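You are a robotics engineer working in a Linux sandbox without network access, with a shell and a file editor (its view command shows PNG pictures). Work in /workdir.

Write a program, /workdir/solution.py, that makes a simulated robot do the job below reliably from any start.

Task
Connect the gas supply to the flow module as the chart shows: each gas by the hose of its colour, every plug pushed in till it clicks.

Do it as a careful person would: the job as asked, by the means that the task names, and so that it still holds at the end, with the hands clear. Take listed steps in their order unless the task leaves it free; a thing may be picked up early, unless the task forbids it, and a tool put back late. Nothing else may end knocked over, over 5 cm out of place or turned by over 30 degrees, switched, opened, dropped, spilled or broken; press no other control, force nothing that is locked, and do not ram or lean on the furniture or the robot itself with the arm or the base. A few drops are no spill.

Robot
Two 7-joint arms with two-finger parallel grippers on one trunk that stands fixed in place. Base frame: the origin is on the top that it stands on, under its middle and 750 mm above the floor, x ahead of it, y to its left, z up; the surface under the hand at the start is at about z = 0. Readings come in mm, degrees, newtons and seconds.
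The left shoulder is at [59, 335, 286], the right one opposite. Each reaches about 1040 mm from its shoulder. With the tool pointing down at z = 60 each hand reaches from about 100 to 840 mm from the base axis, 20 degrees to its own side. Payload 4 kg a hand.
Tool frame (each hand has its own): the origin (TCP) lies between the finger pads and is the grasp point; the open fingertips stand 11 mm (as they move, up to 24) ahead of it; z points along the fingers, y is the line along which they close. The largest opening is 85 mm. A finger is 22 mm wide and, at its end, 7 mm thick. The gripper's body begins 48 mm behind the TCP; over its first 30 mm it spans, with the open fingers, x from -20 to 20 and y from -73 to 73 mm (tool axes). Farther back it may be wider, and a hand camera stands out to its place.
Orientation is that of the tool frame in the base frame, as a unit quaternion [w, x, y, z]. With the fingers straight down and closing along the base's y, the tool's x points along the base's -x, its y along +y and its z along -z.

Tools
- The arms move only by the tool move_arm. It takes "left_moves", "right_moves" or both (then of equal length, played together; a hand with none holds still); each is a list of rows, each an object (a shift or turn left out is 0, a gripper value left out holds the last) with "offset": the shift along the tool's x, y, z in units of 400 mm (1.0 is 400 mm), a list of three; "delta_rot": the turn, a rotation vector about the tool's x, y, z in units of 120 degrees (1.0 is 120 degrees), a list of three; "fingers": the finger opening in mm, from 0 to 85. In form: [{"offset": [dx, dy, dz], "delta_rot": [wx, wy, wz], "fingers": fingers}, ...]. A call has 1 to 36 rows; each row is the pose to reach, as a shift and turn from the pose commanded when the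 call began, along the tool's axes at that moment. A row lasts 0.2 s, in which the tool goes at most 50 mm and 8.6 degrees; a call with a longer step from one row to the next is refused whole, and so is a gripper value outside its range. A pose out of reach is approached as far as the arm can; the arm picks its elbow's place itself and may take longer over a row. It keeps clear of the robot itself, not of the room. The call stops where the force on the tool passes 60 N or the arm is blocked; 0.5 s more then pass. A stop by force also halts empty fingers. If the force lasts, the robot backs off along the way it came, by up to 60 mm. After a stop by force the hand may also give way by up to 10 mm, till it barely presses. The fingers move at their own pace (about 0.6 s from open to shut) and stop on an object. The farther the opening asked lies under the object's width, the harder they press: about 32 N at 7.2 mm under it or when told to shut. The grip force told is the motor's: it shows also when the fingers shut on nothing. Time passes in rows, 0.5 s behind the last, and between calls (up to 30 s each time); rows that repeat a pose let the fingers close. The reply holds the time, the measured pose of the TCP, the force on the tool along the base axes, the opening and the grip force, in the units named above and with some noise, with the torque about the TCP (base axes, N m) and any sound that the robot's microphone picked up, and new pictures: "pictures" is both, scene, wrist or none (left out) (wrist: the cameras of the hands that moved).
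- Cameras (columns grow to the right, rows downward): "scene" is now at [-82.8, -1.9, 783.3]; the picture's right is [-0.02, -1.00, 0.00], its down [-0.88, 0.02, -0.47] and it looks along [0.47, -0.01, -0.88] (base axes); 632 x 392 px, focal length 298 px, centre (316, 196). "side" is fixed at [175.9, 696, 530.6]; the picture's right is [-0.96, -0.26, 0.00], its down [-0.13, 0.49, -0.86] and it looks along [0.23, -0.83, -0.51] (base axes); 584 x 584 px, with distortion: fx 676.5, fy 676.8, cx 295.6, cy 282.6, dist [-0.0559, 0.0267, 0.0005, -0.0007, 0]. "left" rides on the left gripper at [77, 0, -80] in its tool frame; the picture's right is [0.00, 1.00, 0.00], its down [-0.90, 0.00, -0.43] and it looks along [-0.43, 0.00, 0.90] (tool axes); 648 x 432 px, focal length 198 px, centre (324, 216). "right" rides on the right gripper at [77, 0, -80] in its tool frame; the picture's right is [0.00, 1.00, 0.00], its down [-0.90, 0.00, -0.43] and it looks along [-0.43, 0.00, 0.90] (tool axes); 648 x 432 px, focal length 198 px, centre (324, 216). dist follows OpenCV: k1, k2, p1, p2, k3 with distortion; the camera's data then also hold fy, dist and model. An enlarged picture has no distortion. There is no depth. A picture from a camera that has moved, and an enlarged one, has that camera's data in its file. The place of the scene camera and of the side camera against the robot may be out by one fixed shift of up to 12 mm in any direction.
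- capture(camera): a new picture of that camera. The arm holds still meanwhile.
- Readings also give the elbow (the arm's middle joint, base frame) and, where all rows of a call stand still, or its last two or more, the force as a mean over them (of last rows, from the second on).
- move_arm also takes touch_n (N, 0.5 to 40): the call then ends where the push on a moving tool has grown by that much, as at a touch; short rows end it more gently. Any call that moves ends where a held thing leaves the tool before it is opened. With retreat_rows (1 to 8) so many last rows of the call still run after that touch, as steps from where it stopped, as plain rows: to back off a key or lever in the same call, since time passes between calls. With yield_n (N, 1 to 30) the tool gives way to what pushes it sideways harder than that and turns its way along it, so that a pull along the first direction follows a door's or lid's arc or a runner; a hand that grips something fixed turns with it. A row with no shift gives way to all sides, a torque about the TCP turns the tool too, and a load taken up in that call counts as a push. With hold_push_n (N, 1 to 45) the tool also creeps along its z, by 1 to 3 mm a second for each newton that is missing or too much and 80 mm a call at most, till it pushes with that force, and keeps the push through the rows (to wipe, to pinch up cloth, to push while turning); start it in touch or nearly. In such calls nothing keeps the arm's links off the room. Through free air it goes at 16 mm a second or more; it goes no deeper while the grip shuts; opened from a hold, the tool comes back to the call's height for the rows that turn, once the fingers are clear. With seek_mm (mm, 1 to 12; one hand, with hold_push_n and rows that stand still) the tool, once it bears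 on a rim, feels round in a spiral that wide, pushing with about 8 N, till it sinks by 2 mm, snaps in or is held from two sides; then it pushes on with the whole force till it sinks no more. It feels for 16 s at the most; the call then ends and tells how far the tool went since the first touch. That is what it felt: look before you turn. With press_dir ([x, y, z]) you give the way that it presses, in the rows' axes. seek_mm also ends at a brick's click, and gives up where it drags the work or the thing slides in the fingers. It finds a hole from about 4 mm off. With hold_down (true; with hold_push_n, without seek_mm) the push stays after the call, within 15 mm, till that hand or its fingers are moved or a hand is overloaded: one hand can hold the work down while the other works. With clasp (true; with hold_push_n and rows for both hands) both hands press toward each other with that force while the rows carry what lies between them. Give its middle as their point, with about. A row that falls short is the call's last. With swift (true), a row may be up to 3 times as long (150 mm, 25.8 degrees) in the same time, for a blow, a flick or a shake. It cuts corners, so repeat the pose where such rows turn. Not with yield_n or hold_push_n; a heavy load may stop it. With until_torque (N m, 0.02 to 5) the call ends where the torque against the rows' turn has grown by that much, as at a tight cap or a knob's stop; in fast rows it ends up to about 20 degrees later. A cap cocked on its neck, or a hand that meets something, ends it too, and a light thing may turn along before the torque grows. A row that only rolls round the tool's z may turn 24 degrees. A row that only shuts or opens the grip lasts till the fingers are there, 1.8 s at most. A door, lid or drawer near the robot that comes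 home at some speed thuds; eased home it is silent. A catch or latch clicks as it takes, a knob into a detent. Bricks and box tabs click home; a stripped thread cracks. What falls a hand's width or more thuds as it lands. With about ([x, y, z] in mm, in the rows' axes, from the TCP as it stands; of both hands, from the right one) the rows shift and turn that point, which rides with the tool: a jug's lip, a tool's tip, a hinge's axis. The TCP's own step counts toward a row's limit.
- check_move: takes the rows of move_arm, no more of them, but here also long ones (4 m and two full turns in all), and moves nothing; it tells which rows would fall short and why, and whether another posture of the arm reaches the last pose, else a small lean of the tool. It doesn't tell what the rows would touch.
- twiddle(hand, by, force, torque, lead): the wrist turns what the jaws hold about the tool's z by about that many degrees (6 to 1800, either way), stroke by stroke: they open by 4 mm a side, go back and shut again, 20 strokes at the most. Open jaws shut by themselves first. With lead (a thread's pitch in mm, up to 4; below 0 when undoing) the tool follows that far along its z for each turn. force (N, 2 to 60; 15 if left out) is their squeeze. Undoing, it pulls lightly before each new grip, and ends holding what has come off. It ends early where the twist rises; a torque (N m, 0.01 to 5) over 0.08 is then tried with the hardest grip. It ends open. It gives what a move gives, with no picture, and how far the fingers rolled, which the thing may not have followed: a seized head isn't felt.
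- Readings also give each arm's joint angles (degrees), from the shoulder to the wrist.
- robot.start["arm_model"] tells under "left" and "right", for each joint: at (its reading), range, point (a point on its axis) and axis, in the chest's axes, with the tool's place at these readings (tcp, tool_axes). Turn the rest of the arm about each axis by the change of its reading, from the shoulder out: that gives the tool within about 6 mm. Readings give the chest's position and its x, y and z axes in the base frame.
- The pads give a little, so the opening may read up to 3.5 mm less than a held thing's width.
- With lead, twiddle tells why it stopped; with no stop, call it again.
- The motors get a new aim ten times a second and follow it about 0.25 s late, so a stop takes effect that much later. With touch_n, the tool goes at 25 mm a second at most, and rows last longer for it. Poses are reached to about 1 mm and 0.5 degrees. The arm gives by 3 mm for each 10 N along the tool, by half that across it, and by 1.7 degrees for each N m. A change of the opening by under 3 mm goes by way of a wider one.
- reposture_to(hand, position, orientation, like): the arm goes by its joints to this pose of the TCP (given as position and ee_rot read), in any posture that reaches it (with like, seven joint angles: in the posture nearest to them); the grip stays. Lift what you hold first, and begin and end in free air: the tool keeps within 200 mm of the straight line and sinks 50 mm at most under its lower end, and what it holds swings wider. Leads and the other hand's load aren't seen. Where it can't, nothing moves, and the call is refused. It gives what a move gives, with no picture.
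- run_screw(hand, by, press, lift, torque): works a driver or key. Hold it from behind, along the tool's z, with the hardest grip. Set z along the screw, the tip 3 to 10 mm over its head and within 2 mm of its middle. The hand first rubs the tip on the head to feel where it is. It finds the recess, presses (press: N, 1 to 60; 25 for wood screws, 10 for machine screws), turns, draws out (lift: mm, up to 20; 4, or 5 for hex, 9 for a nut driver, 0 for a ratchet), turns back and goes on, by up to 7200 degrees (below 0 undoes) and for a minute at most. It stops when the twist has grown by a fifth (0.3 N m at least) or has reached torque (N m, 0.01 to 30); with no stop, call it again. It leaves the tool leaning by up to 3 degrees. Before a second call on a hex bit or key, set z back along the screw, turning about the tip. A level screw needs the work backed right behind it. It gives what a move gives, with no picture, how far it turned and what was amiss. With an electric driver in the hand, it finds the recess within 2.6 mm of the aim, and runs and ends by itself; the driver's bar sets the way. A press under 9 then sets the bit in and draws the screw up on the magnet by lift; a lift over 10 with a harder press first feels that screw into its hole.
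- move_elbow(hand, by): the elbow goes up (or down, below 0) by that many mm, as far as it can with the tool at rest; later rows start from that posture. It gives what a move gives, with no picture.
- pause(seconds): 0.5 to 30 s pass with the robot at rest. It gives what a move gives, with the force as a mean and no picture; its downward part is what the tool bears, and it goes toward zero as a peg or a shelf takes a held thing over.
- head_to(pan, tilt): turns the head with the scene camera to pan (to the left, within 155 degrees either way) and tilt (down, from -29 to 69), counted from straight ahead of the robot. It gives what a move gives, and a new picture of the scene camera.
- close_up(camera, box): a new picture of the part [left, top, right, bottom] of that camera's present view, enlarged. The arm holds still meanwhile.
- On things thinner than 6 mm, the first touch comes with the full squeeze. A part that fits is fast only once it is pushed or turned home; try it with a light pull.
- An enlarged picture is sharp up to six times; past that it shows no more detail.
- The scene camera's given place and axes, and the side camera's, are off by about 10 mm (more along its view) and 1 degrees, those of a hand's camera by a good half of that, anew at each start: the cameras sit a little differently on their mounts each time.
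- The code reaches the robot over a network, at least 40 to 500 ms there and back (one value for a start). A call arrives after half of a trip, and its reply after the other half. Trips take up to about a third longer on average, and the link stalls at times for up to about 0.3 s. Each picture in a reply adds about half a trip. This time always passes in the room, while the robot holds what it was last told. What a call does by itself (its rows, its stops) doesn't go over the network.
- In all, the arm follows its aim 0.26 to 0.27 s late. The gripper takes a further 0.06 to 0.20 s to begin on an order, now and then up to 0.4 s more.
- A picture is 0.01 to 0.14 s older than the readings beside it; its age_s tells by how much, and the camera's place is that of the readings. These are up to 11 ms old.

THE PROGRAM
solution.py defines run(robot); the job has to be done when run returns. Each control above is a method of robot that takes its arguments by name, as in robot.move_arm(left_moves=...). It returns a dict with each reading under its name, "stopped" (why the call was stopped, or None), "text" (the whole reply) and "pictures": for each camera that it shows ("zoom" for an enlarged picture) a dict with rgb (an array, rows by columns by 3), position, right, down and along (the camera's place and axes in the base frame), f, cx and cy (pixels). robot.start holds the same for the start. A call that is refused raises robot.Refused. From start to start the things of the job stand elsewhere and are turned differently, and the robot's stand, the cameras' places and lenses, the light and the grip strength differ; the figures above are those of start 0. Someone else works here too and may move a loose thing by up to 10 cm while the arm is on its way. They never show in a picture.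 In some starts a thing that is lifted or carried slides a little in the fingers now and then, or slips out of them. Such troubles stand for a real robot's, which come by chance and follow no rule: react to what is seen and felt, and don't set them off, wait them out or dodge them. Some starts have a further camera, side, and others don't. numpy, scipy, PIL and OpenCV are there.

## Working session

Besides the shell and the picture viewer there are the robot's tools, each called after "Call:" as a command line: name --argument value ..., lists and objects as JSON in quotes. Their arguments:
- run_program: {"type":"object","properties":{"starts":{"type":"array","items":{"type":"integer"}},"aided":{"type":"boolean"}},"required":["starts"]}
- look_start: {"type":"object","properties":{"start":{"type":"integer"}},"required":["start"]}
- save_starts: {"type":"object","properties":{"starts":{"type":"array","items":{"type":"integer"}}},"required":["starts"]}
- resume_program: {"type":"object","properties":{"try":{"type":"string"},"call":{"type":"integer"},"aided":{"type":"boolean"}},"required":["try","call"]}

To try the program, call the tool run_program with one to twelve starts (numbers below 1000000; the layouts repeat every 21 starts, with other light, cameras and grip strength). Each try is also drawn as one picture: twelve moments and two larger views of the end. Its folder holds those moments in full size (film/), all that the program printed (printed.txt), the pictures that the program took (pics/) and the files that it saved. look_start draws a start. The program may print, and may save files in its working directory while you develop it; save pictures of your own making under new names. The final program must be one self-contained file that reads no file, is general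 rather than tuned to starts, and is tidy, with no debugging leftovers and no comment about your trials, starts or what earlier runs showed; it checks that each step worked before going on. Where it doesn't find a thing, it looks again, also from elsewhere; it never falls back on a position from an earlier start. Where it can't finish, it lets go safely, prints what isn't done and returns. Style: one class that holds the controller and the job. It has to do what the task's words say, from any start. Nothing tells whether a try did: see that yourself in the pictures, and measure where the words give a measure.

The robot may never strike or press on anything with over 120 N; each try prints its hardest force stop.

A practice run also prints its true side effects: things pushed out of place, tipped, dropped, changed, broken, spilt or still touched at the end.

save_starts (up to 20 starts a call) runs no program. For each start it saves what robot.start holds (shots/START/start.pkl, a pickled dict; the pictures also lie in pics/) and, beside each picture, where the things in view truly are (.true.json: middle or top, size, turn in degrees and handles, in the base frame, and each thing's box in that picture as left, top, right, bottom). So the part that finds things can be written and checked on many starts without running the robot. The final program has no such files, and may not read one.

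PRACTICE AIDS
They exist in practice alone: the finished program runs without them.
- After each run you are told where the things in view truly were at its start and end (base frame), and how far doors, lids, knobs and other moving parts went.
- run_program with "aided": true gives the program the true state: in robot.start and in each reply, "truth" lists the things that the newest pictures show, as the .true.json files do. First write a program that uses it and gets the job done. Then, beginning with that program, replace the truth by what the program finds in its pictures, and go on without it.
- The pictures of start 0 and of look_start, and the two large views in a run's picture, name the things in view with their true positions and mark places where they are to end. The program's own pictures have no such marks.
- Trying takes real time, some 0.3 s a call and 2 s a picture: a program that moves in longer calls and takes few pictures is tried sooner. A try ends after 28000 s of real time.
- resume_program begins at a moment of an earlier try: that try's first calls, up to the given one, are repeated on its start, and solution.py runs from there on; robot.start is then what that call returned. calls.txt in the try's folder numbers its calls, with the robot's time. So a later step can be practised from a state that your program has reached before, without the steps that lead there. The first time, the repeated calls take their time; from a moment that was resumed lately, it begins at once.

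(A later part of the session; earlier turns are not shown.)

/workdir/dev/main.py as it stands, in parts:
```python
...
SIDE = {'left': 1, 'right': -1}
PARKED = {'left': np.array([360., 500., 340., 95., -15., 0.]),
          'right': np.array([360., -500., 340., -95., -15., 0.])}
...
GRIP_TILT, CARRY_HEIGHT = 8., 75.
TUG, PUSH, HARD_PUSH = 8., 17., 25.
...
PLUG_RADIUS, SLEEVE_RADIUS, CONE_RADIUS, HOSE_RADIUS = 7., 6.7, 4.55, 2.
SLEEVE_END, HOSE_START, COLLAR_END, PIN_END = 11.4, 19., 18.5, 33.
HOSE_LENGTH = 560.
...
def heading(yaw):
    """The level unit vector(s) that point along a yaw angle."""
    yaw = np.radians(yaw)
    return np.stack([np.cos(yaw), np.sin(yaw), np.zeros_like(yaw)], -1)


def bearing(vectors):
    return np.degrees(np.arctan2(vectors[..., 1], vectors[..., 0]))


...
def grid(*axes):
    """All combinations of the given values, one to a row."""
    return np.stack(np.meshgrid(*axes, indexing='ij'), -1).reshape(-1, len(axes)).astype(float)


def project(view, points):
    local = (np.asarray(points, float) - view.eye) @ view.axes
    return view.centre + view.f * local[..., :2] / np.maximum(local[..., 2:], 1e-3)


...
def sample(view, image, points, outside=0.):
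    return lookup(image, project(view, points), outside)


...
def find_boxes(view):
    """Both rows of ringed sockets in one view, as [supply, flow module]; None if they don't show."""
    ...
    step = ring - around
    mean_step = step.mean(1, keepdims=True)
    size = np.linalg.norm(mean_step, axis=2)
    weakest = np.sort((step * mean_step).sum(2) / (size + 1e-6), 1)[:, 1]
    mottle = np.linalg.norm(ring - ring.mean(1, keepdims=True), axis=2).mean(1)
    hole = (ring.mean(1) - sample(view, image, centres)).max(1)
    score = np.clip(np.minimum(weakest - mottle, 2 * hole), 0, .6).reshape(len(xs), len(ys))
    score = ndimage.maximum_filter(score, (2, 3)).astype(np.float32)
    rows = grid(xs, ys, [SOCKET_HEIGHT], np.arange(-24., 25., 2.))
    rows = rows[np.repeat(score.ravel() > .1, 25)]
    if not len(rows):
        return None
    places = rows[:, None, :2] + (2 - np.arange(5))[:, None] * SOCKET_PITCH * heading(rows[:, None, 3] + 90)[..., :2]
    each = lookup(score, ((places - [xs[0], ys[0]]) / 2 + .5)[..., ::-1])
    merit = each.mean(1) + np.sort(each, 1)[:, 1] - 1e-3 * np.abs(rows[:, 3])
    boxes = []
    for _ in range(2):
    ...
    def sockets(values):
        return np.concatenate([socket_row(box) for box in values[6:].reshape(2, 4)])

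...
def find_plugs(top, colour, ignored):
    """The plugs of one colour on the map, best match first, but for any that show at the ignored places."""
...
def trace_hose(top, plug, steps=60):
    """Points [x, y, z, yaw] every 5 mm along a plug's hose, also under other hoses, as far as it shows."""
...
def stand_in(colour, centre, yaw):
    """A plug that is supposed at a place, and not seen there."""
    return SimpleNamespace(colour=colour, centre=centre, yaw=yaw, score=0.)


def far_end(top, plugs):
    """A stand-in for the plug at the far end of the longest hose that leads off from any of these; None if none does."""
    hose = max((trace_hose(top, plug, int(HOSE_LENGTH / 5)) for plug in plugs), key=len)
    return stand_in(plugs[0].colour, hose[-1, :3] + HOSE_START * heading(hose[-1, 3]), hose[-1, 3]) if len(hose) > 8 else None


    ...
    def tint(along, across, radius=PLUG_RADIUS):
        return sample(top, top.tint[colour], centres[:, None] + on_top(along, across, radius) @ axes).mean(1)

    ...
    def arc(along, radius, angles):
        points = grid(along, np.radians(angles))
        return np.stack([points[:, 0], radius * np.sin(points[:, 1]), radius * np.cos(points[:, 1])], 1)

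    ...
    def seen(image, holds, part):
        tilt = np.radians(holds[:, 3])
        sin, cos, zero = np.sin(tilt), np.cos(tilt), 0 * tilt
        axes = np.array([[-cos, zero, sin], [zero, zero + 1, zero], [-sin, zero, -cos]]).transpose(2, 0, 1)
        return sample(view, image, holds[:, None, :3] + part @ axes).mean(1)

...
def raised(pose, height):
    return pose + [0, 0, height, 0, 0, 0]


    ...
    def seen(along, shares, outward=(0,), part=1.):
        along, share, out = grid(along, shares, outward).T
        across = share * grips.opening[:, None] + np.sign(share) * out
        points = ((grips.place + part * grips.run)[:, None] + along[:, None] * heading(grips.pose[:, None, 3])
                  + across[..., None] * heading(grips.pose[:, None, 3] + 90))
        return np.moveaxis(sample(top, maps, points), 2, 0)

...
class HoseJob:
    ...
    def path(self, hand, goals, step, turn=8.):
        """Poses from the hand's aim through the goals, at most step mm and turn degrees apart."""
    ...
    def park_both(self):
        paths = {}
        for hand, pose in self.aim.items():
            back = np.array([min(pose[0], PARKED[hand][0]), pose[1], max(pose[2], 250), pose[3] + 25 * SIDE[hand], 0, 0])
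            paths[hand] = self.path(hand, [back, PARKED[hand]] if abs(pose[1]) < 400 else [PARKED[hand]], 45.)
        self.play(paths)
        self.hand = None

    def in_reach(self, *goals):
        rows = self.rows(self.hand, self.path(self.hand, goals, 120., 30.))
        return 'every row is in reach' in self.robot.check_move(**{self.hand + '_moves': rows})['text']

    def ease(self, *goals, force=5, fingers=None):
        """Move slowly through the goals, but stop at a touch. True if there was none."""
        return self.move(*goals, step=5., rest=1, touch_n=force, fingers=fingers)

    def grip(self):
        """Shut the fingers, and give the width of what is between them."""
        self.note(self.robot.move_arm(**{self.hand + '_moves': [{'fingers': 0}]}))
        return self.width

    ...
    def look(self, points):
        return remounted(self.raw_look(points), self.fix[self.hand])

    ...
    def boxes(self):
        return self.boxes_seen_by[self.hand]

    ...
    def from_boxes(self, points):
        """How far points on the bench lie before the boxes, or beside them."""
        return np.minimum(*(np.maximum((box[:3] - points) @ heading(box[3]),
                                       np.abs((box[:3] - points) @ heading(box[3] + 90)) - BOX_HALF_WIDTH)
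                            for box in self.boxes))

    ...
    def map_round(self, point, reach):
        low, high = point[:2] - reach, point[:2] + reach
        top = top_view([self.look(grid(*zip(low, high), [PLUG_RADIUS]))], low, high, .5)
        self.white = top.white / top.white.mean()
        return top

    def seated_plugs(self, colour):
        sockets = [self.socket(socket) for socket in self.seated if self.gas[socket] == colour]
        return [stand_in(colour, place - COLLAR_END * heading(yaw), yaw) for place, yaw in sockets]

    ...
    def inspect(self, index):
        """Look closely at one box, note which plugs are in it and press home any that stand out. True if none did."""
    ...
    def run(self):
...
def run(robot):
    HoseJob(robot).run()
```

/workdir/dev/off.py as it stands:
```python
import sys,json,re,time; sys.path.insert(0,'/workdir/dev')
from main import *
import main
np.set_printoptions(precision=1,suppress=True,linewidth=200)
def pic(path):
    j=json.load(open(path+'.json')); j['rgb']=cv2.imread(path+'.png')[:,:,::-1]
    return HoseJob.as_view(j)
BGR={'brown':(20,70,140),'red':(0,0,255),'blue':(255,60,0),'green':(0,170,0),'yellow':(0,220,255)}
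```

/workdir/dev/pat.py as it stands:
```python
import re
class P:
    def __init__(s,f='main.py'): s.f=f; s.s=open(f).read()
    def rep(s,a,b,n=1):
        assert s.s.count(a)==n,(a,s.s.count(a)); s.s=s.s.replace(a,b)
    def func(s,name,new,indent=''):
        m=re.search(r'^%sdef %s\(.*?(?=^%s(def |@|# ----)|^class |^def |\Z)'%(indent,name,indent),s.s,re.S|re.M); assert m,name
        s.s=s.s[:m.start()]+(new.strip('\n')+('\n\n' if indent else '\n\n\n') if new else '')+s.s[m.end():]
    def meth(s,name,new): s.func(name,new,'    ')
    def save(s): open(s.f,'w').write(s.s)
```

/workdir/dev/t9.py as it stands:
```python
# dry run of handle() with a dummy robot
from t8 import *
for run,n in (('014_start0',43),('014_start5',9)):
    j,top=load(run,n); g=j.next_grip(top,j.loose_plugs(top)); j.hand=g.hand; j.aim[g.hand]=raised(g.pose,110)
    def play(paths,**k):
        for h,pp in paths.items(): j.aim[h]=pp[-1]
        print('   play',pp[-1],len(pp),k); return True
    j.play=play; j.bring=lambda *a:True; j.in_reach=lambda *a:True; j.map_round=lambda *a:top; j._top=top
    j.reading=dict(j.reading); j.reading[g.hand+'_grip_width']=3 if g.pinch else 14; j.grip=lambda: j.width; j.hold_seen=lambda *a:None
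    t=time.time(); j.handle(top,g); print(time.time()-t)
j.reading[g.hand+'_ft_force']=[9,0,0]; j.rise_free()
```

```bash
cd /workdir/dev; cat > p9.py <<'E'
from pat import P
p=P()
p.func('far_end','''def far_end(top, plugs):
    """A stand-in for the plug at the far end of the longest hose that leads off from any of these, or None."""
    hose = max((trace_hose(top, plug, int(HOSE_LENGTH / 5)) for plug in plugs), key=len)
    end, yaw = hose[-1, :3], hose[-1, 3]
    return stand_in(plugs[0].colour, end + HOSE_START * heading(yaw), yaw) if len(hose) > 8 else None
''')
p.rep('''    clutter = np.maximum.reduce([top.coloured - top.tint[plug.colour], top.coloured * (1 - own_colour), bodies, other_end])
''','''    other_colours = top.coloured - top.tint[plug.colour]
    clutter = np.maximum.reduce([other_colours, top.coloured * (1 - own_colour), bodies, other_end])
''')
p.rep('''    return [np.concatenate([arc([SLEEVE_END + 1.5 * out], SLEEVE_RADIUS, upper), arc([-SLEEVE_END], CONE_RADIUS - out, upper),
                            arc(''','''    return [np.concatenate([arc([SLEEVE_END + 1.5 * out], SLEEVE_RADIUS, upper),
                            arc([-SLEEVE_END], CONE_RADIUS - out, upper),
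                            arc(''')
p.rep('''                          (.5, (near, .25 * near, .25 * near, near)), (.25, (.4 * near, .08 * near, .08 * near, .4 * near))):
''','''                          (.5, (near, .25 * near, .25 * near, near)),
                          (.25, (.4 * near, .08 * near, .08 * near, .4 * near))):
''')
p.rep('''    upper = (Rotation.from_euler('ZYZ', np.column_stack([np.arctan2(line[:, 1], line[:, 0]), np.arccos(line[:, 2] / span), swing]))
             * Rotation.from_rotvec(np.outer(-lift, [0, 1, 0])))
''','''    toward_wrist = np.column_stack([np.radians(bearing(line)), np.arccos(line[:, 2] / span), swing])
    upper = Rotation.from_euler('ZYZ', toward_wrist) * Rotation.from_rotvec(np.outer(-lift, [0, 1, 0]))
''')
p.rep('''    """The poses with their yaw counted as this arm's wrist can take it, and the degrees that its joints have to spare."""''',
'''    """The poses with their yaw counted as this arm's wrist can take it, and the degrees its joints have to spare."""''')
p.rep('''    on_others = np.hstack([first[2], midway[2], last[2], between[2], gripped[2], .3 * seen(pad, [-.5, .5], [10, 13])[2]]).max(1)
''','''    outside = seen(pad, [-.5, .5], [10, 13])
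    on_others = np.hstack([first[2], midway[2], last[2], between[2], gripped[2], .3 * outside[2]]).max(1)
''')
p.rep('''    def park_both(self):
        paths = {}
        for hand, pose in self.aim.items():
            back = np.array([min(pose[0], PARKED[hand][0]), pose[1], max(pose[2], 250), pose[3] + 25 * SIDE[hand], 0, 0])
            paths[hand] = self.path(hand, [back, PARKED[hand]] if abs(pose[1]) < 400 else [PARKED[hand]], 45.)
''','''    def park_both(self):
        """Take both hands up, away from the boxes and out to the sides."""
        paths = {}
        for hand, pose in self.aim.items():
            parked = PARKED[hand]
            back = np.array([min(pose[0], parked[0]), pose[1], max(pose[2], 250), pose[3] + 25 * SIDE[hand], 0, 0])
            paths[hand] = self.path(hand, [back, parked] if abs(pose[1]) < 400 else [parked], 45.)
''')
p.rep('''        edges = [45 - self.from_boxes(points), 110 - points[..., 0], np.abs(points[..., 1] - self.boxes[:, 1].mean()) - 365]
''','''        aside = np.abs(points[..., 1] - self.boxes[:, 1].mean())
        edges = [45 - self.from_boxes(points), 110 - points[..., 0], aside - 365]
''')
p.rep('''            plugs += [plug for plug in find_plugs(top, colour, homes) if self.from_boxes(plug.centre) > 3][:2 - len(homes)]
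''','''            found = [plug for plug in find_plugs(top, colour, homes) if self.from_boxes(plug.centre) > 3]
            plugs += found[:2 - len(homes)]
''')
p.rep('''                hose = cv2.GaussianBlur(top.tint[colour], (0, 0), 1.5) * (top.points[..., 0] < self.boxes[:, 0].min() - 10)
                seed = top.points.reshape(-1, 3)[hose.argmax()]
                ends.append(far_end(top, [stand_in(colour, seed + HOSE_START * heading(yaw), yaw) for yaw in range(0, 360, 45)]))
''','''                on_bench = top.points[..., 0] < self.boxes[:, 0].min() - 10
                seed = top.points.reshape(-1, 3)[(cv2.GaussianBlur(top.tint[colour], (0, 0), 1.5) * on_bench).argmax()]
                starts = [stand_in(colour, seed + HOSE_START * heading(yaw), yaw) for yaw in range(0, 360, 45)]
                ends.append(far_end(top, starts))
''')
p.rep('''        """Lower the open fingers along the line of sight, run them in and shut them. True if they hold what they should."""''',
'''        """Lower the open fingers along the line of sight, run them in and shut them. True if they hold the thing."""''')
p.rep('''        if not self.ease(raised(lift, 4), raised(lift, CARRY_HEIGHT - PLUG_RADIUS), force=TUG) or pose[2] - grip.pose[2] > 3.2:
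            return False
''','''        lifted = self.ease(raised(lift, 4), raised(lift, CARRY_HEIGHT - PLUG_RADIUS), force=TUG)
        if not lifted or pose[2] - grip.pose[2] > 3.2:
            return False
''')
p.rep('''def bearing(vectors):
''','''def bearing(vectors):
    """The yaw angle(s) that vectors point along."""
''')
p.rep('''def project(view, points):
''','''def project(view, points):
    """The pixels at which points show in a view."""
''')
p.rep('''def sample(view, image, points, outside=0.):
''','''def sample(view, image, points, outside=0.):
    """The values of an image, which belongs to this view, where points show in it."""
''')
p.rep('''    def in_reach(self, *goals):
''','''    def in_reach(self, *goals):
        """Whether the working hand can move through the goals."""
''')
p.rep('''    def look(self, points):
''','''    def look(self, points):
        """The working hand's enlarged view of these points, with the camera where it was found to be."""
''')
p.rep('''    def boxes(self):
''','''    def boxes(self):
        """The supply and the flow module, as the working hand's camera placed them."""
''')
p.rep('''    def map_round(self, point, reach):
''','''    def map_round(self, point, reach):
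        """A fine map of the bench round a point, as seen from where the hand is."""
''')
p.rep('''    def seated_plugs(self, colour):
''','''    def seated_plugs(self, colour):
        """Stand-ins for the plugs of this colour that are in their sockets."""
''')
p.rep('''    def run(self):
''','''    def run(self):
        """Do the whole job, take the hands clear and say how it stands."""
''')
p.save()
E
cp main.py main_v7b.py; python p9.py;  awk 'length>120{print FNR": "$0}' main.py; python t9.py 2>&1 | tail -3; cat t8.py
```

```text
   play [275.8   0.5  65.  -10.    0.    0. ] 13 {'fingers': 85}
   play [275.8   0.5 120.  -10.    0.    0. ] 3 {'fingers': 40}
[0]  ROSE [275.8   0.5 120.  -10.    0.    0. ]
# planner on saved survey maps: t8.py RUNNAME n n ...
from off import *
import pickle,glob
exec(open('dbg.py').read().replace("open('log.txt', 'w', buffering=1)","sys.stdout").replace("f'd{_N[0]:03d}","f'/tmp/d{_N[0]:03d}"))
def load(run,n):
    im,eye,p0,boxes,seated,gas,hand=pickle.load(open(f'../runs/{run}/top{n:03d}.pkl','rb'))
    image=im.astype(np.float32)/100+.005; high=p0[:2]+.5; scale=1.
    xs=p0[0]-np.arange(im.shape[0]); ys=p0[1]-np.arange(im.shape[1])
    light=np.log(image.mean(2)+.1); fine=light-cv2.GaussianBlur(light,(0,0),3)
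    top=SimpleNamespace(image=image,eye=eye,scale=1.,points=grid(xs,ys,[7.]).reshape(len(xs),len(ys),3),axes=np.array([[0.,-1,0],[-1,0,0],[0,0,-1]]),f=eye[2]-7,centre=(high-eye[:2])[::-1],tint=tints(cv2.GaussianBlur(image,(0,0),.6)),glint=np.clip(cv2.GaussianBlur(np.abs(fine),(0,0),1.2)/.2,0,1))
    top.coloured=sum(top.tint.values())
    class R: start=pickle.load(open(f'/workdir/shots/0/start.pkl','rb'))
    j=HoseJob(R); j.hand=hand; j.boxes_seen_by={h:boxes for h in HANDS}; j.seated=seated; j.gas=gas
    return j,top
if __name__=='__main__':
  ims=[]
  for a in sys.argv[1:]:
    if not a.isdigit(): run=a; continue
    j,top=load(run,int(a)); plugs=j.loose_plugs(top); t=time.time(); g=j.next_grip(top,plugs+(j.hidden_plugs(top,plugs) if not plugs else [])); print(run,a,round(time.time()-t,1),g and g.pinch and round(g.drag.cost,1))
    im=_map(top,plugs,g)
    if g and g.pinch:
        h=trace_hose(top,g.plug); k=np.linalg.norm(h[:,:3]-g.place,axis=1).argmin(); c=trailed(np.vstack([h[k::-3,:3],g.plug.centre]),g.drag.end[None,:3])[:,0]
        cv2.polylines(im,[project(top,c).astype(np.int32)],False,(0,0,0),1); cv2.circle(im,project(top,c[-1]).astype(int),7,(0,0,0),1)
    im=cv2.resize(im[:486,150:-150],(533,350),interpolation=cv2.INTER_AREA); cv2.putText(im,run.split('start')[-1]+':'+a,(4,342),0,.5,(255,0,255),2); ims.append(im)
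  while len(ims)%3: ims.append(ims[0]*0)
  cv2.imwrite('/tmp/a.png',np.vstack([np.hstack(ims[i:i+3]) for i in range(0,len(ims),3)]))
```

```bash
cd /workdir/dev; cp main.py main_v8.py; cat main.py dbg.py > ../solution.py
```

```text
(no output)
```

Call:
run_program --starts '[70,47,43,45,48,52]'

```text
start 70: the program ran to its end; ended at 656 s after 353 calls; force stops 0; side effects: none; picture: runs/024_start70/film.png
truly, at the start (base frame, mm): brown hose middle [188.0, -352.0, 4.0]; brown hose plug middle [238.0, -198.0, 7.0], turned -29.0 degrees; brown hose plug middle [270.0, -210.0, 7.0], turned -29.0 degrees; red hose middle [333.0, 178.0, 3.0]; red hose plug middle [333.0, 14.0, 7.0], turned -173.0 degrees; red hose plug middle [373.0, 19.0, 7.0], turned 7.0 degrees; blue hose middle [249.0, -274.0, 3.0]; blue hose plug middle [316.0, -123.0, 7.0], turned -16.0 degrees; blue hose plug middle [351.0, -148.0, 7.0], turned 154.0 degrees; green hose middle [147.0, 56.0, 3.0]; green hose plug middle [167.0, -107.0, 7.0], turned 14.0 degrees; green hose plug middle [205.0, -97.0, 7.0], turned -167.0 degrees; yellow hose middle [52.0, 128.0, 3.0]; yellow hose plug middle [118.0, -22.0, 7.0], turned -149.0 degrees; yellow hose plug middle [153.0, -1.0, 7.0], turned -149.0 degrees; red banded collection tube middle [358.0, -615.0, 48.0], turned -90.0 degrees
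truly, at the end (base frame, mm): brown hose middle [285.0, 7.0, 17.0]; brown hose plug middle [413.0, 197.0, 40.0], turned -80.0 degrees; brown hose plug middle [413.0, -179.0, 40.0], turned 88.0 degrees; red hose middle [298.0, -58.0, 17.0]; red hose plug middle [413.0, -271.0, 40.0], turned -113.0 degrees; red hose plug middle [413.0, 151.0, 40.0], turned -92.0 degrees; blue hose middle [335.0, -72.0, 14.0]; blue hose plug middle [413.0, -133.0, 40.0], turned -88.0 degrees; blue hose plug middle [413.0, 105.0, 40.0], turned 92.0 degrees; green hose middle [286.0, -125.0, 17.0]; green hose plug middle [413.0, -317.0, 40.0], turned -84.0 degrees; green hose plug middle [413.0, 59.0, 40.0], turned 88.0 degrees; yellow hose middle [263.0, -102.0, 18.0]; yellow hose plug middle [413.0, -225.0, 40.0], turned -90.0 degrees; yellow hose plug middle [413.0, 13.0, 40.0], turned -97.0 degrees; red banded collection tube middle [358.0, -615.0, 48.0], turned -90.0 degrees
All five hoses are connected.

start 47: the program ran to its end; ended at 692 s after 349 calls; force stops 0; side effects: none; picture: runs/024_start47/film.png
truly, at the start (base frame, mm): brown hose middle [310.0, -173.0, 3.0]; brown hose plug middle [210.0, -43.0, 7.0], turned 30.0 degrees; brown hose plug middle [246.0, -22.0, 7.0], turned -152.0 degrees; red hose middle [356.0, 232.0, 3.0]; red hose plug middle [352.0, 72.0, 7.0], turned 4.0 degrees; red hose plug middle [394.0, 69.0, 7.0], turned 7.0 degrees; blue hose middle [370.0, -199.0, 4.0]; blue hose plug middle [320.0, -46.0, 7.0], turned 13.0 degrees; blue hose plug middle [362.0, -36.0, 7.0], turned -167.0 degrees; green hose middle [268.0, 234.0, 5.0]; green hose plug middle [267.0, 68.0, 7.0], turned -179.0 degrees; green hose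 plug middle [308.0, 78.0, 7.0], turned -172.0 degrees; yellow hose middle [264.0, 225.0, 5.0]; yellow hose plug middle [170.0, 88.0, 7.0], turned 153.0 degrees; yellow hose plug middle [209.0, 74.0, 7.0], turned 153.0 degrees
truly, at the end (base frame, mm): brown hose middle [294.0, 68.0, 22.0]; brown hose plug middle [413.0, 247.0, 40.0], turned -89.0 degrees; brown hose plug middle [413.0, -129.0, 40.0], turned 89.0 degrees; red hose middle [341.0, -1.0, 21.0]; red hose plug middle [413.0, -221.0, 40.0], turned 92.0 degrees; red hose plug middle [413.0, 201.0, 40.0], turned -91.0 degrees; blue hose middle [285.0, 55.0, 19.0]; blue hose plug middle [413.0, 155.0, 40.0], turned -88.0 degrees; blue hose plug middle [413.0, -83.0, 40.0], turned 87.0 degrees; green hose middle [316.0, -62.0, 27.0]; green hose plug middle [413.0, -267.0, 40.0], turned 93.0 degrees; green hose plug middle [413.0, 109.0, 40.0], turned 92.0 degrees; yellow hose middle [325.0, -39.0, 17.0]; yellow hose plug middle [413.0, 63.0, 40.0], turned -90.0 degrees; yellow hose plug middle [413.0, -175.0, 40.0], turned -88.0 degrees; red banded collection tube middle [358.0, -565.0, 48.0], turned -90.0 degrees
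All five hoses are connected.

start 43: the program ran to its end; ended at 71 s after 39 calls; force stops 0; side effects: none; picture: runs/024_start43/film.png
truly, at the start (base frame, mm): brown hose middle [296.0, -279.0, 3.0]; brown hose plug middle [253.0, -121.0, 7.0], turned 8.0 degrees; brown hose plug middle [293.0, -115.0, 7.0], turned -174.0 degrees; red hose middle [386.0, 195.0, 3.0]; red hose plug middle [410.0, 35.0, 7.0], turned 11.0 degrees; red hose plug middle [451.0, 42.0, 7.0], turned 15.0 degrees; blue hose middle [443.0, -318.0, 3.0]; blue hose plug middle [385.0, -179.0, 7.0], turned 38.0 degrees; blue hose plug middle [417.0, -154.0, 7.0], turned -143.0 degrees; green hose middle [351.0, 251.0, 5.0]; green hose plug middle [305.0, 90.0, 7.0], turned -15.0 degrees; green hose plug middle [342.0, 94.0, 7.0], turned -13.0 degrees; yellow hose middle [122.0, 92.0, 3.0]; yellow hose plug middle [112.0, -71.0, 7.0], turned -176.0 degrees; yellow hose plug middle [152.0, -69.0, 7.0], turned -176.0 degrees; green banded collection tube middle [446.0, -565.0, 48.0], turned -90.0 degrees
truly, at the end (base frame, mm): brown hose middle [296.0, -279.0, 3.0]; brown hose plug middle [253.0, -121.0, 7.0], turned 8.0 degrees; brown hose plug middle [293.0, -115.0, 7.0], turned -174.0 degrees; red hose middle [386.0, 195.0, 3.0]; red hose plug middle [410.0, 35.0, 7.0], turned 11.0 degrees; red hose plug middle [451.0, 42.0, 7.0], turned 15.0 degrees; blue hose middle [443.0, -318.0, 3.0]; blue hose plug middle [385.0, -179.0, 7.0], turned 38.0 degrees; blue hose plug middle [417.0, -154.0, 7.0], turned -143.0 degrees; green hose middle [351.0, 251.0, 5.0]; green hose plug middle [305.0, 90.0, 7.0], turned -15.0 degrees; green hose plug middle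 [342.0, 94.0, 7.0], turned -13.0 degrees; yellow hose middle [122.0, 92.0, 3.0]; yellow hose plug middle [112.0, -71.0, 7.0], turned -176.0 degrees; yellow hose plug middle [152.0, -69.0, 7.0], turned -176.0 degrees; purple banded collection tube middle [370.0, -565.0, 48.0], turned -90.0 degrees
Not done: the sockets could not be found.

start 45: the program ran to its end; ended at 854 s after 400 calls; force stops 0; side effects: none; picture: runs/024_start45/film.png
truly, at the start (base frame, mm): brown hose middle [285.0, -388.0, 3.0]; brown hose plug middle [264.0, -225.0, 7.0], turned 0.0 degrees; brown hose plug middle [305.0, -225.0, 7.0], turned 178.0 degrees; red hose middle [327.0, 64.0, 4.0]; red hose plug middle [256.0, -83.0, 7.0], turned -18.0 degrees; red hose plug middle [293.0, -96.0, 7.0], turned -19.0 degrees; blue hose middle [417.0, -381.0, 3.0]; blue hose plug middle [374.0, -235.0, 7.0], turned 28.0 degrees; blue hose plug middle [410.0, -215.0, 7.0], turned -152.0 degrees; green hose middle [382.0, 95.0, 4.0]; green hose plug middle [420.0, -64.0, 7.0], turned 21.0 degrees; green hose plug middle [458.0, -50.0, 7.0], turned 21.0 degrees; yellow hose middle [216.0, 178.0, 3.0]; yellow hose plug middle [191.0, 16.0, 7.0], turned 178.0 degrees; yellow hose plug middle [231.0, 15.0, 7.0], turned 178.0 degrees
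truly, at the end (base frame, mm): brown hose middle [336.0, 4.0, 19.0]; brown hose plug middle [463.0, 197.0, 40.0], turned -93.0 degrees; brown hose plug middle [463.0, -179.0, 40.0], turned -91.0 degrees; red hose middle [391.0, -81.0, 31.0]; red hose plug middle [463.0, -271.0, 40.0], turned 97.0 degrees; red hose plug middle [463.0, 151.0, 40.0], turned -88.0 degrees; blue hose middle [398.0, -57.0, 14.0]; blue hose plug middle [463.0, 105.0, 40.0], turned -89.0 degrees; blue hose plug middle [463.0, -133.0, 40.0], turned -89.0 degrees; green hose middle [397.0, -108.0, 29.0]; green hose plug middle [463.0, 59.0, 40.0], turned 91.0 degrees; green hose plug middle [463.0, -317.0, 40.0], turned 89.0 degrees; yellow hose middle [313.0, -104.0, 16.0]; yellow hose plug middle [463.0, -225.0, 40.0], turned 93.0 degrees; yellow hose plug middle [463.0, 13.0, 40.0], turned 89.0 degrees; purple banded collection tube middle [370.0, -615.0, 48.0], turned -90.0 degrees
All five hoses are connected.

start 48: the program ran to its end; ended at 819 s after 343 calls; force stops 0; side effects: none; picture: runs/024_start48/film.png
truly, at the start (base frame, mm): brown hose middle [163.0, -365.0, 3.0]; brown hose plug middle [193.0, -204.0, 7.0], turned -18.0 degrees; brown hose plug middle [232.0, -217.0, 7.0], turned 160.0 degrees; red hose middle [290.0, 116.0, 3.0]; red hose plug middle [222.0, -40.0, 7.0], turned -16.0 degrees; red hose plug middle [263.0, -39.0, 7.0], turned -21.0 degrees; blue hose middle [356.0, -228.0, 3.0]; blue hose plug middle [340.0, -73.0, 7.0], turned 15.0 degrees; blue hose plug middle [379.0, -63.0, 7.0], turned -166.0 degrees; green hose middle [380.0, 179.0, 3.0]; green hose plug middle [324.0, 27.0, 7.0], turned -25.0 degrees; green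 hose plug middle [362.0, 17.0, 7.0], turned -9.0 degrees; yellow hose middle [304.0, 191.0, 5.0]; yellow hose plug middle [199.0, 62.0, 7.0], turned 150.0 degrees; yellow hose plug middle [236.0, 44.0, 7.0], turned 149.0 degrees; green banded collection tube middle [396.0, -565.0, 48.0], turned -90.0 degrees
truly, at the end (base frame, mm): brown hose middle [323.0, 27.0, 22.0]; brown hose plug middle [413.0, 247.0, 40.0], turned -95.0 degrees; brown hose plug middle [413.0, -129.0, 40.0], turned 92.0 degrees; red hose middle [334.0, -12.0, 23.0]; red hose plug middle [413.0, 201.0, 40.0], turned -144.0 degrees; red hose plug middle [413.0, -221.0, 40.0], turned 87.0 degrees; blue hose middle [337.0, -3.0, 22.0]; blue hose plug middle [413.0, -82.0, 40.0], turned -91.0 degrees; blue hose plug middle [413.0, 155.0, 40.0], turned 94.0 degrees; green hose middle [354.0, -54.0, 25.0]; green hose plug middle [413.0, -266.0, 40.0], turned -94.0 degrees; green hose plug middle [413.0, 109.0, 40.0], turned 94.0 degrees; yellow hose middle [340.0, -9.0, 26.0]; yellow hose plug middle [413.0, -174.0, 40.0], turned -89.0 degrees; yellow hose plug middle [413.0, 63.0, 40.0], turned -88.0 degrees; red banded collection tube middle [358.0, -565.0, 48.0], turned -90.0 degrees
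All five hoses are connected.

start 52: the program ran to its end; ended at 717 s after 354 calls; force stops 0; side effects: none; picture: runs/024_start52/film.png
truly, at the start (base frame, mm): brown hose middle [256.0, -172.0, 3.0]; brown hose plug middle [213.0, -14.0, 7.0], turned 8.0 degrees; brown hose plug middle [254.0, -8.0, 7.0], turned -174.0 degrees; red hose middle [340.0, 227.0, 4.0]; red hose plug middle [399.0, 77.0, 7.0], turned 30.0 degrees; red hose plug middle [440.0, 93.0, 7.0], turned 32.0 degrees; blue hose middle [343.0, -303.0, 3.0]; blue hose plug middle [392.0, -146.0, 7.0], turned -24.0 degrees; blue hose plug middle [429.0, -163.0, 7.0], turned 155.0 degrees; green hose middle [321.0, 156.0, 3.0]; green hose plug middle [356.0, -10.0, 7.0], turned 17.0 degrees; green hose plug middle [389.0, 13.0, 7.0], turned -155.0 degrees; yellow hose middle [245.0, 273.0, 3.0]; yellow hose plug middle [186.0, 121.0, 7.0], turned 165.0 degrees; yellow hose plug middle [225.0, 110.0, 7.0], turned 168.0 degrees
truly, at the end (base frame, mm): brown hose middle [359.0, 115.0, 20.0]; brown hose plug middle [463.0, -79.0, 40.0], turned -92.0 degrees; brown hose plug middle [463.0, 297.0, 40.0], turned 89.0 degrees; red hose middle [356.0, 35.0, 18.0]; red hose plug middle [463.0, -171.0, 40.0], turned 89.0 degrees; red hose plug middle [463.0, 251.0, 40.0], turned 91.0 degrees; blue hose middle [357.0, 49.0, 20.0]; blue hose plug middle [463.0, 205.0, 40.0], turned -89.0 degrees; blue hose plug middle [463.0, -33.0, 40.0], turned -89.0 degrees; green hose middle [343.0, -19.0, 16.0]; green hose plug middle [463.0, -217.0, 40.0], turned 91.0 degrees; green hose plug middle [463.0, 159.0, 40.0], turned -66.0 degrees; yellow hose middle [313.0, -2.0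, 17.0]; yellow hose plug middle [463.0, -125.0, 41.0], turned -83.0 degrees; yellow hose plug middle [463.0, 113.0, 40.0], turned -87.0 degrees; purple banded collection tube middle [370.0, -515.0, 48.0], turned -90.0 degrees
All five hoses are connected.
```

```bash
cd /workdir/runs/024_start43; cat log.txt 2>/dev/null || find . -name log.txt; ls . pics; cat calls.txt | cut -c1-160
```

```text
[27] calibrate left True [ 5.8  2.6  2.8  0.2 -0.   0.6] [ 476.   155.    39.6    0.1  476.2 -174.9   40.1    0.1]
[49] calibrate right False [-1.1 -7.6 17.   0.7 -0.3 -0. ] [ 475.6  199.    40.4   -0.1  494.  -240.    40.    -2. ]
[66] calibrate right False [-1.5 -8.3 17.2  0.5 -0.2 -0.1] [ 475.5  199.2   40.3    0.   496.  -198.    40.    -2. ]
[66] prepare the sockets could not be found []
.:
calls.txt
film
film.png
log.txt
pics
printed.txt
solution.py

pics:
000_left.json
000_left.png
000_right.json
000_right.png
000_scene.json
000_scene.png
000_side.json
000_side.png
002_scene.json
002_scene.png
003_zoom.json
003_zoom.png
008_zoom.json
008_zoom.png
010_zoom.json
010_zoom.png
013_zoom.json
013_zoom.png
015_zoom.json
015_zoom.png
018_zoom.json
018_zoom.png
023_zoom.json
023_zoom.png
025_zoom.json
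025_zoom.png
028_zoom.json
028_zoom.png
030_zoom.json
030_zoom.png
033_zoom.json
033_zoom.png
037_zoom.json
037_zoom.png
039_zoom.json
039_zoom.png
042_zoom.json
042_zoom.png
044_zoom.json
044_zoom.png
047_zoom.json
047_zoom.png
1 3.6 s move_arm
2 5.0 s head_to
3 5.2 s close_up
4 8.6 s move_arm
5 13.7 s reposture_to
6 15.1 s move_arm
7 15.2 s close_up
8 18.1 s move_arm
9 18.3 s close_up
10 20.8 s move_arm
11 20.8 s close_up
12 24.1 s move_arm
13 24.2 s close_up
14 26.7 s move_arm
15 26.9 s close_up
16 31.6 s move_arm
17 35.9 s reposture_to
18 37.3 s move_arm
19 37.4 s close_up
20 40.6 s move_arm
21 40.7 s close_up
22 43.0 s move_arm
23 43.1 s close_up
24 46.6 s move_arm
25 46.7 s close_up
26 48.9 s move_arm
27 49.0 s close_up
28 53.0 s reposture_to
29 54.4 s move_arm
30 54.5 s close_up
31 57.6 s move_arm
32 57.8 s close_up
33 60.2 s move_arm
34 60.3 s close_up
35 63.8 s move_arm
36 63.9 s close_up
37 66.2 s move_arm
38 66.2 s close_up
39 71.2 s move_arm
```

```bash
cd /workdir/runs/024_start43/pics; python -c "
import cv2,numpy as np
ims=[cv2.imread(f'{n:03d}_zoom.png') for n in (8,23,25,28,30,33)]
print([i.shape for i in ims])
ims=[cv2.resize(i,(648,432)) for i in ims]
cv2.imwrite('/tmp/a.png',np.vstack([np.hstack(ims[i:i+2]) for i in (0,2,4)]))"; cat 023_zoom.json; cat /workdir/dev/off.py
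```

```text
[(432, 648, 3), (432, 648, 3), (432, 648, 3), (432, 648, 3), (432, 648, 3), (432, 648, 3)]
{"position": [224.8, -1.7, 234.7], "right": [-0.0045, 1.0, -0.002], "down": [0.5963, 0.0043, 0.8027], "along": [0.8027, 0.0024, -0.5964], "f": 212.1, "cx": 324.0, "cy": 231.0, "age_s": 0.016}import sys,json,re,time; sys.path.insert(0,'/workdir/dev')
from main import *
import main
np.set_printoptions(precision=1,suppress=True,linewidth=200)
def pic(path):
    j=json.load(open(path+'.json')); j['rgb']=cv2.imread(path+'.png')[:,:,::-1]
    return HoseJob.as_view(j)
BGR={'brown':(20,70,140),'red':(0,0,255),'blue':(255,60,0),'green':(0,170,0),'yellow':(0,220,255)}
```

View /tmp/a.png

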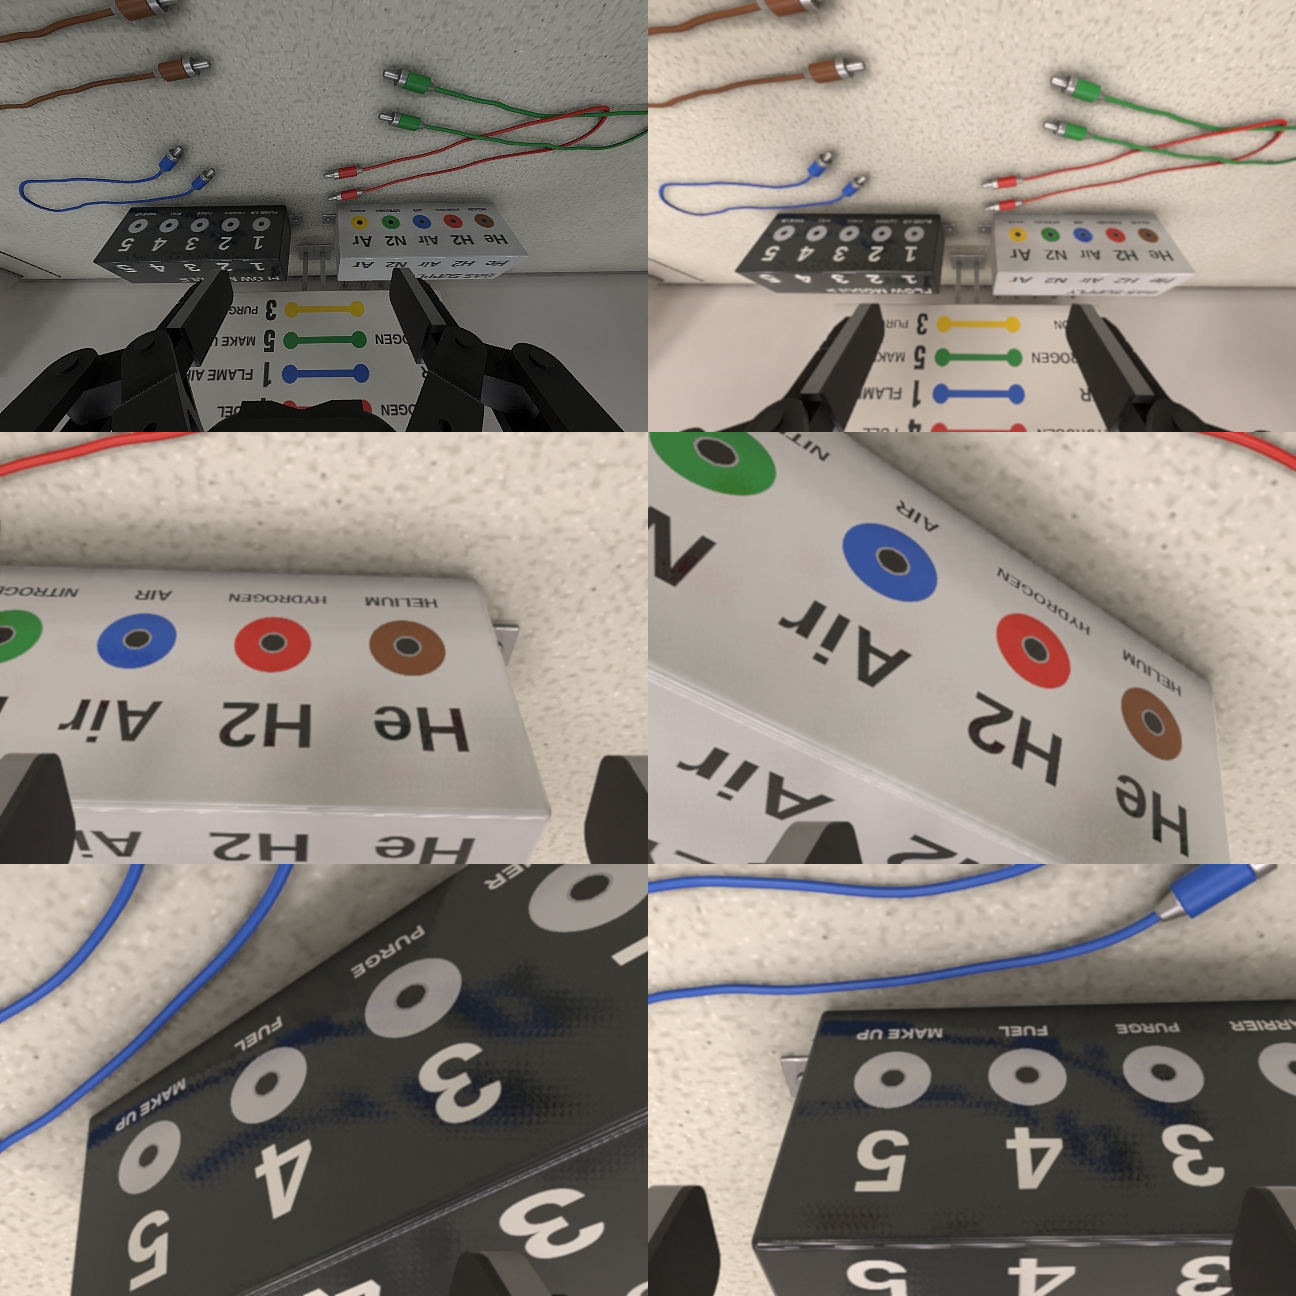

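```bash
cd /workdir/dev; cat > t12.py <<'E'
from off import *
import inspect
src=inspect.getsource(find_boxes).replace("    rows = grid(xs, ys, [SOCKET","    global SC; SC=(score,xs,ys,weakest.reshape(score.shape),mottle.reshape(score.shape),hole.reshape(score.shape))\n    rows = grid(xs, ys, [SOCKET")
exec(src)
ims=[]
for n in (8,23,37):
    v=pic(f'../runs/024_start43/pics/{n:03d}_zoom'); print(v.eye,v.f, find_boxes(v))
    ims.append(np.clip(SC[0][50:130]*400,0,255))
    if n==23:
        for k in (3,4,5): ims.append(np.clip(SC[k][50:130]*400,0,255))
cv2.imwrite('/tmp/a.png',cv2.resize(np.vstack(ims).astype(np.uint8),None,fx=2.5,fy=2.5,interpolation=0))
E
python t12.py; ls ../runs | wc -l
```

```text
[226.1   0.4 233.9] 211.0 [[ 470.  146.   40.    0.]
 [ 474. -182.   40.    0.]]
[224.8  -1.7 234.7] 212.1 [[ 494.  220.   40.    2.]
 [ 494. -240.   40.   -2.]]
[224.8  -2.4 234.4] 199.3 [[ 494.  220.   40.    4.]
 [ 496. -198.   40.   -2.]]
64
```

View /tmp/a.png

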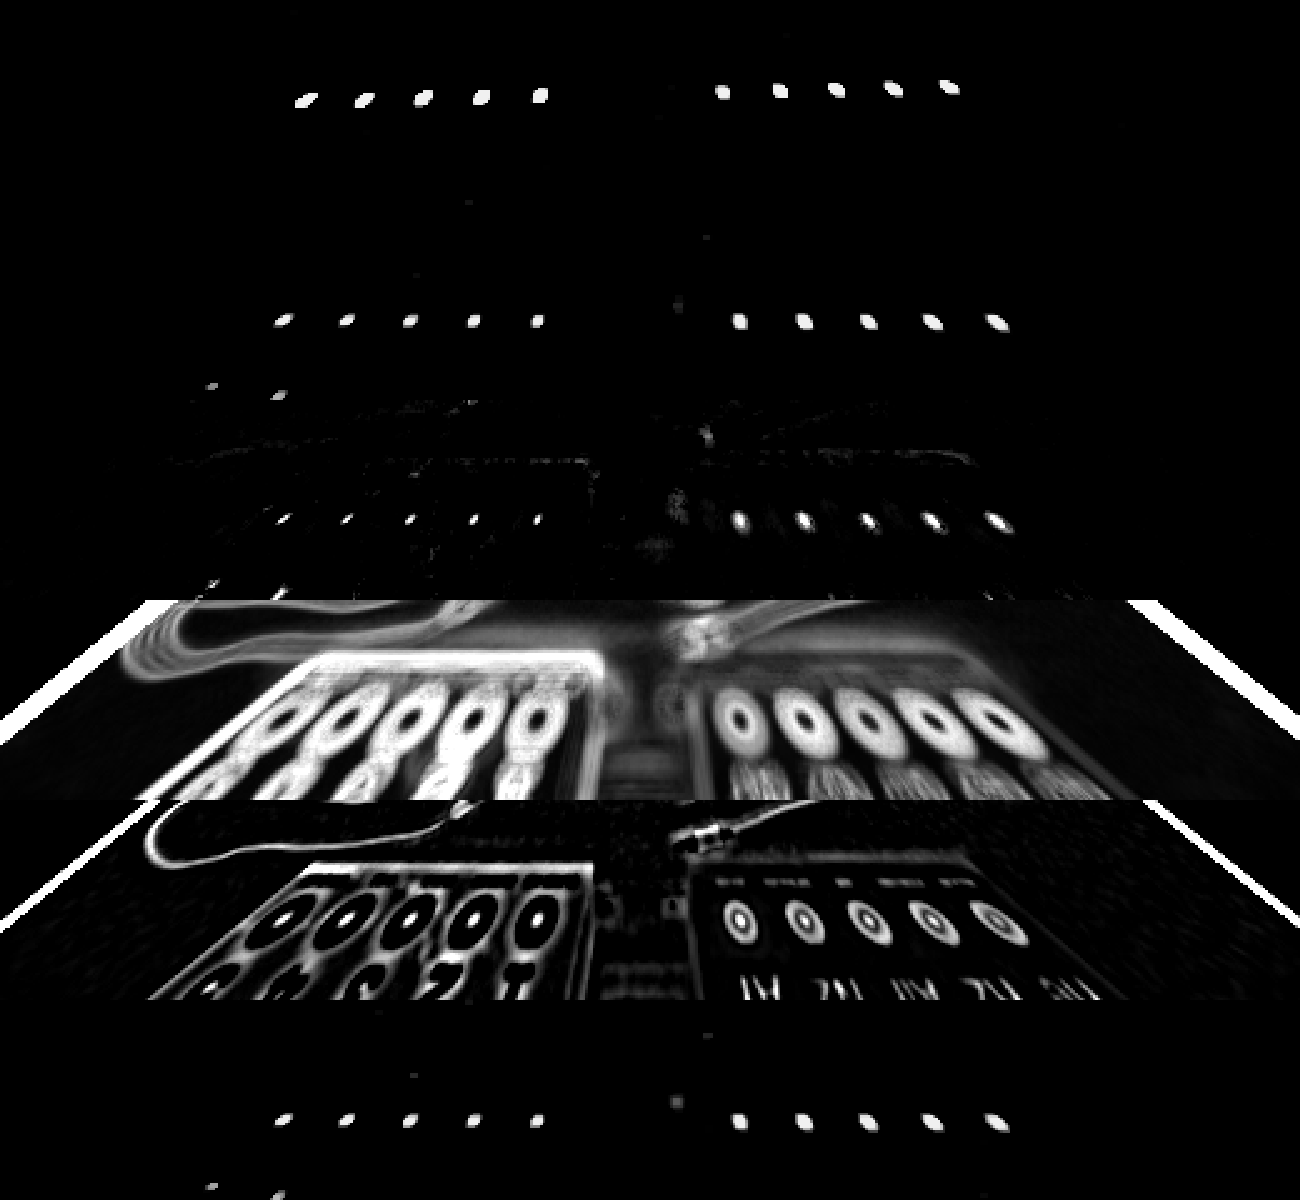

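```bash
cd /workdir/dev; grep -h calibrate ../runs/*/log.txt | awk '{print}' | python -c "
import sys,re,numpy as np
np.set_printoptions(precision=1,suppress=True,linewidth=200)
F=[]
for l in sys.stdin:
    m=re.findall(r'\[([^\]]*)\]',l)
    if 'True' in l: F.append(np.array(m[1].split(),float))
    else: print(l,end='')
F=np.array(F); print(len(F),F.std(0),F.min(0),F.max(0))
"; for d in ../runs/014_start0 ../runs/023_start42 ../runs/009*; do ls $d/pics | grep zoom.png | head -13 | tr '\n' ' '; echo; done
```

```text
[49] calibrate right False [-1.1 -7.6 17.   0.7 -0.3 -0. ] [ 475.6  199.    40.4   -0.1  494.  -240.    40.    -2. ]
[66] calibrate right False [-1.5 -8.3 17.2  0.5 -0.2 -0.1] [ 475.5  199.2   40.3    0.   496.  -198.    40.    -2. ]
93 [3.6 3.8 6.2 0.4 0.4 0.3] [ -8.4 -10.8 -17.7  -1.2  -0.7  -0.8] [ 6.3  9.9 11.9  0.8  0.9  0.9]
003_zoom.png 008_zoom.png 010_zoom.png 013_zoom.png 015_zoom.png 018_zoom.png 023_zoom.png 025_zoom.png 028_zoom.png 030_zoom.png 033_zoom.png 035_zoom.png 039_zoom.png 
003_zoom.png 008_zoom.png 011_zoom.png 013_zoom.png 016_zoom.png 018_zoom.png 025_zoom.png 028_zoom.png 030_zoom.png 033_zoom.png 035_zoom.png 038_zoom.png 042_zoom.png 
```

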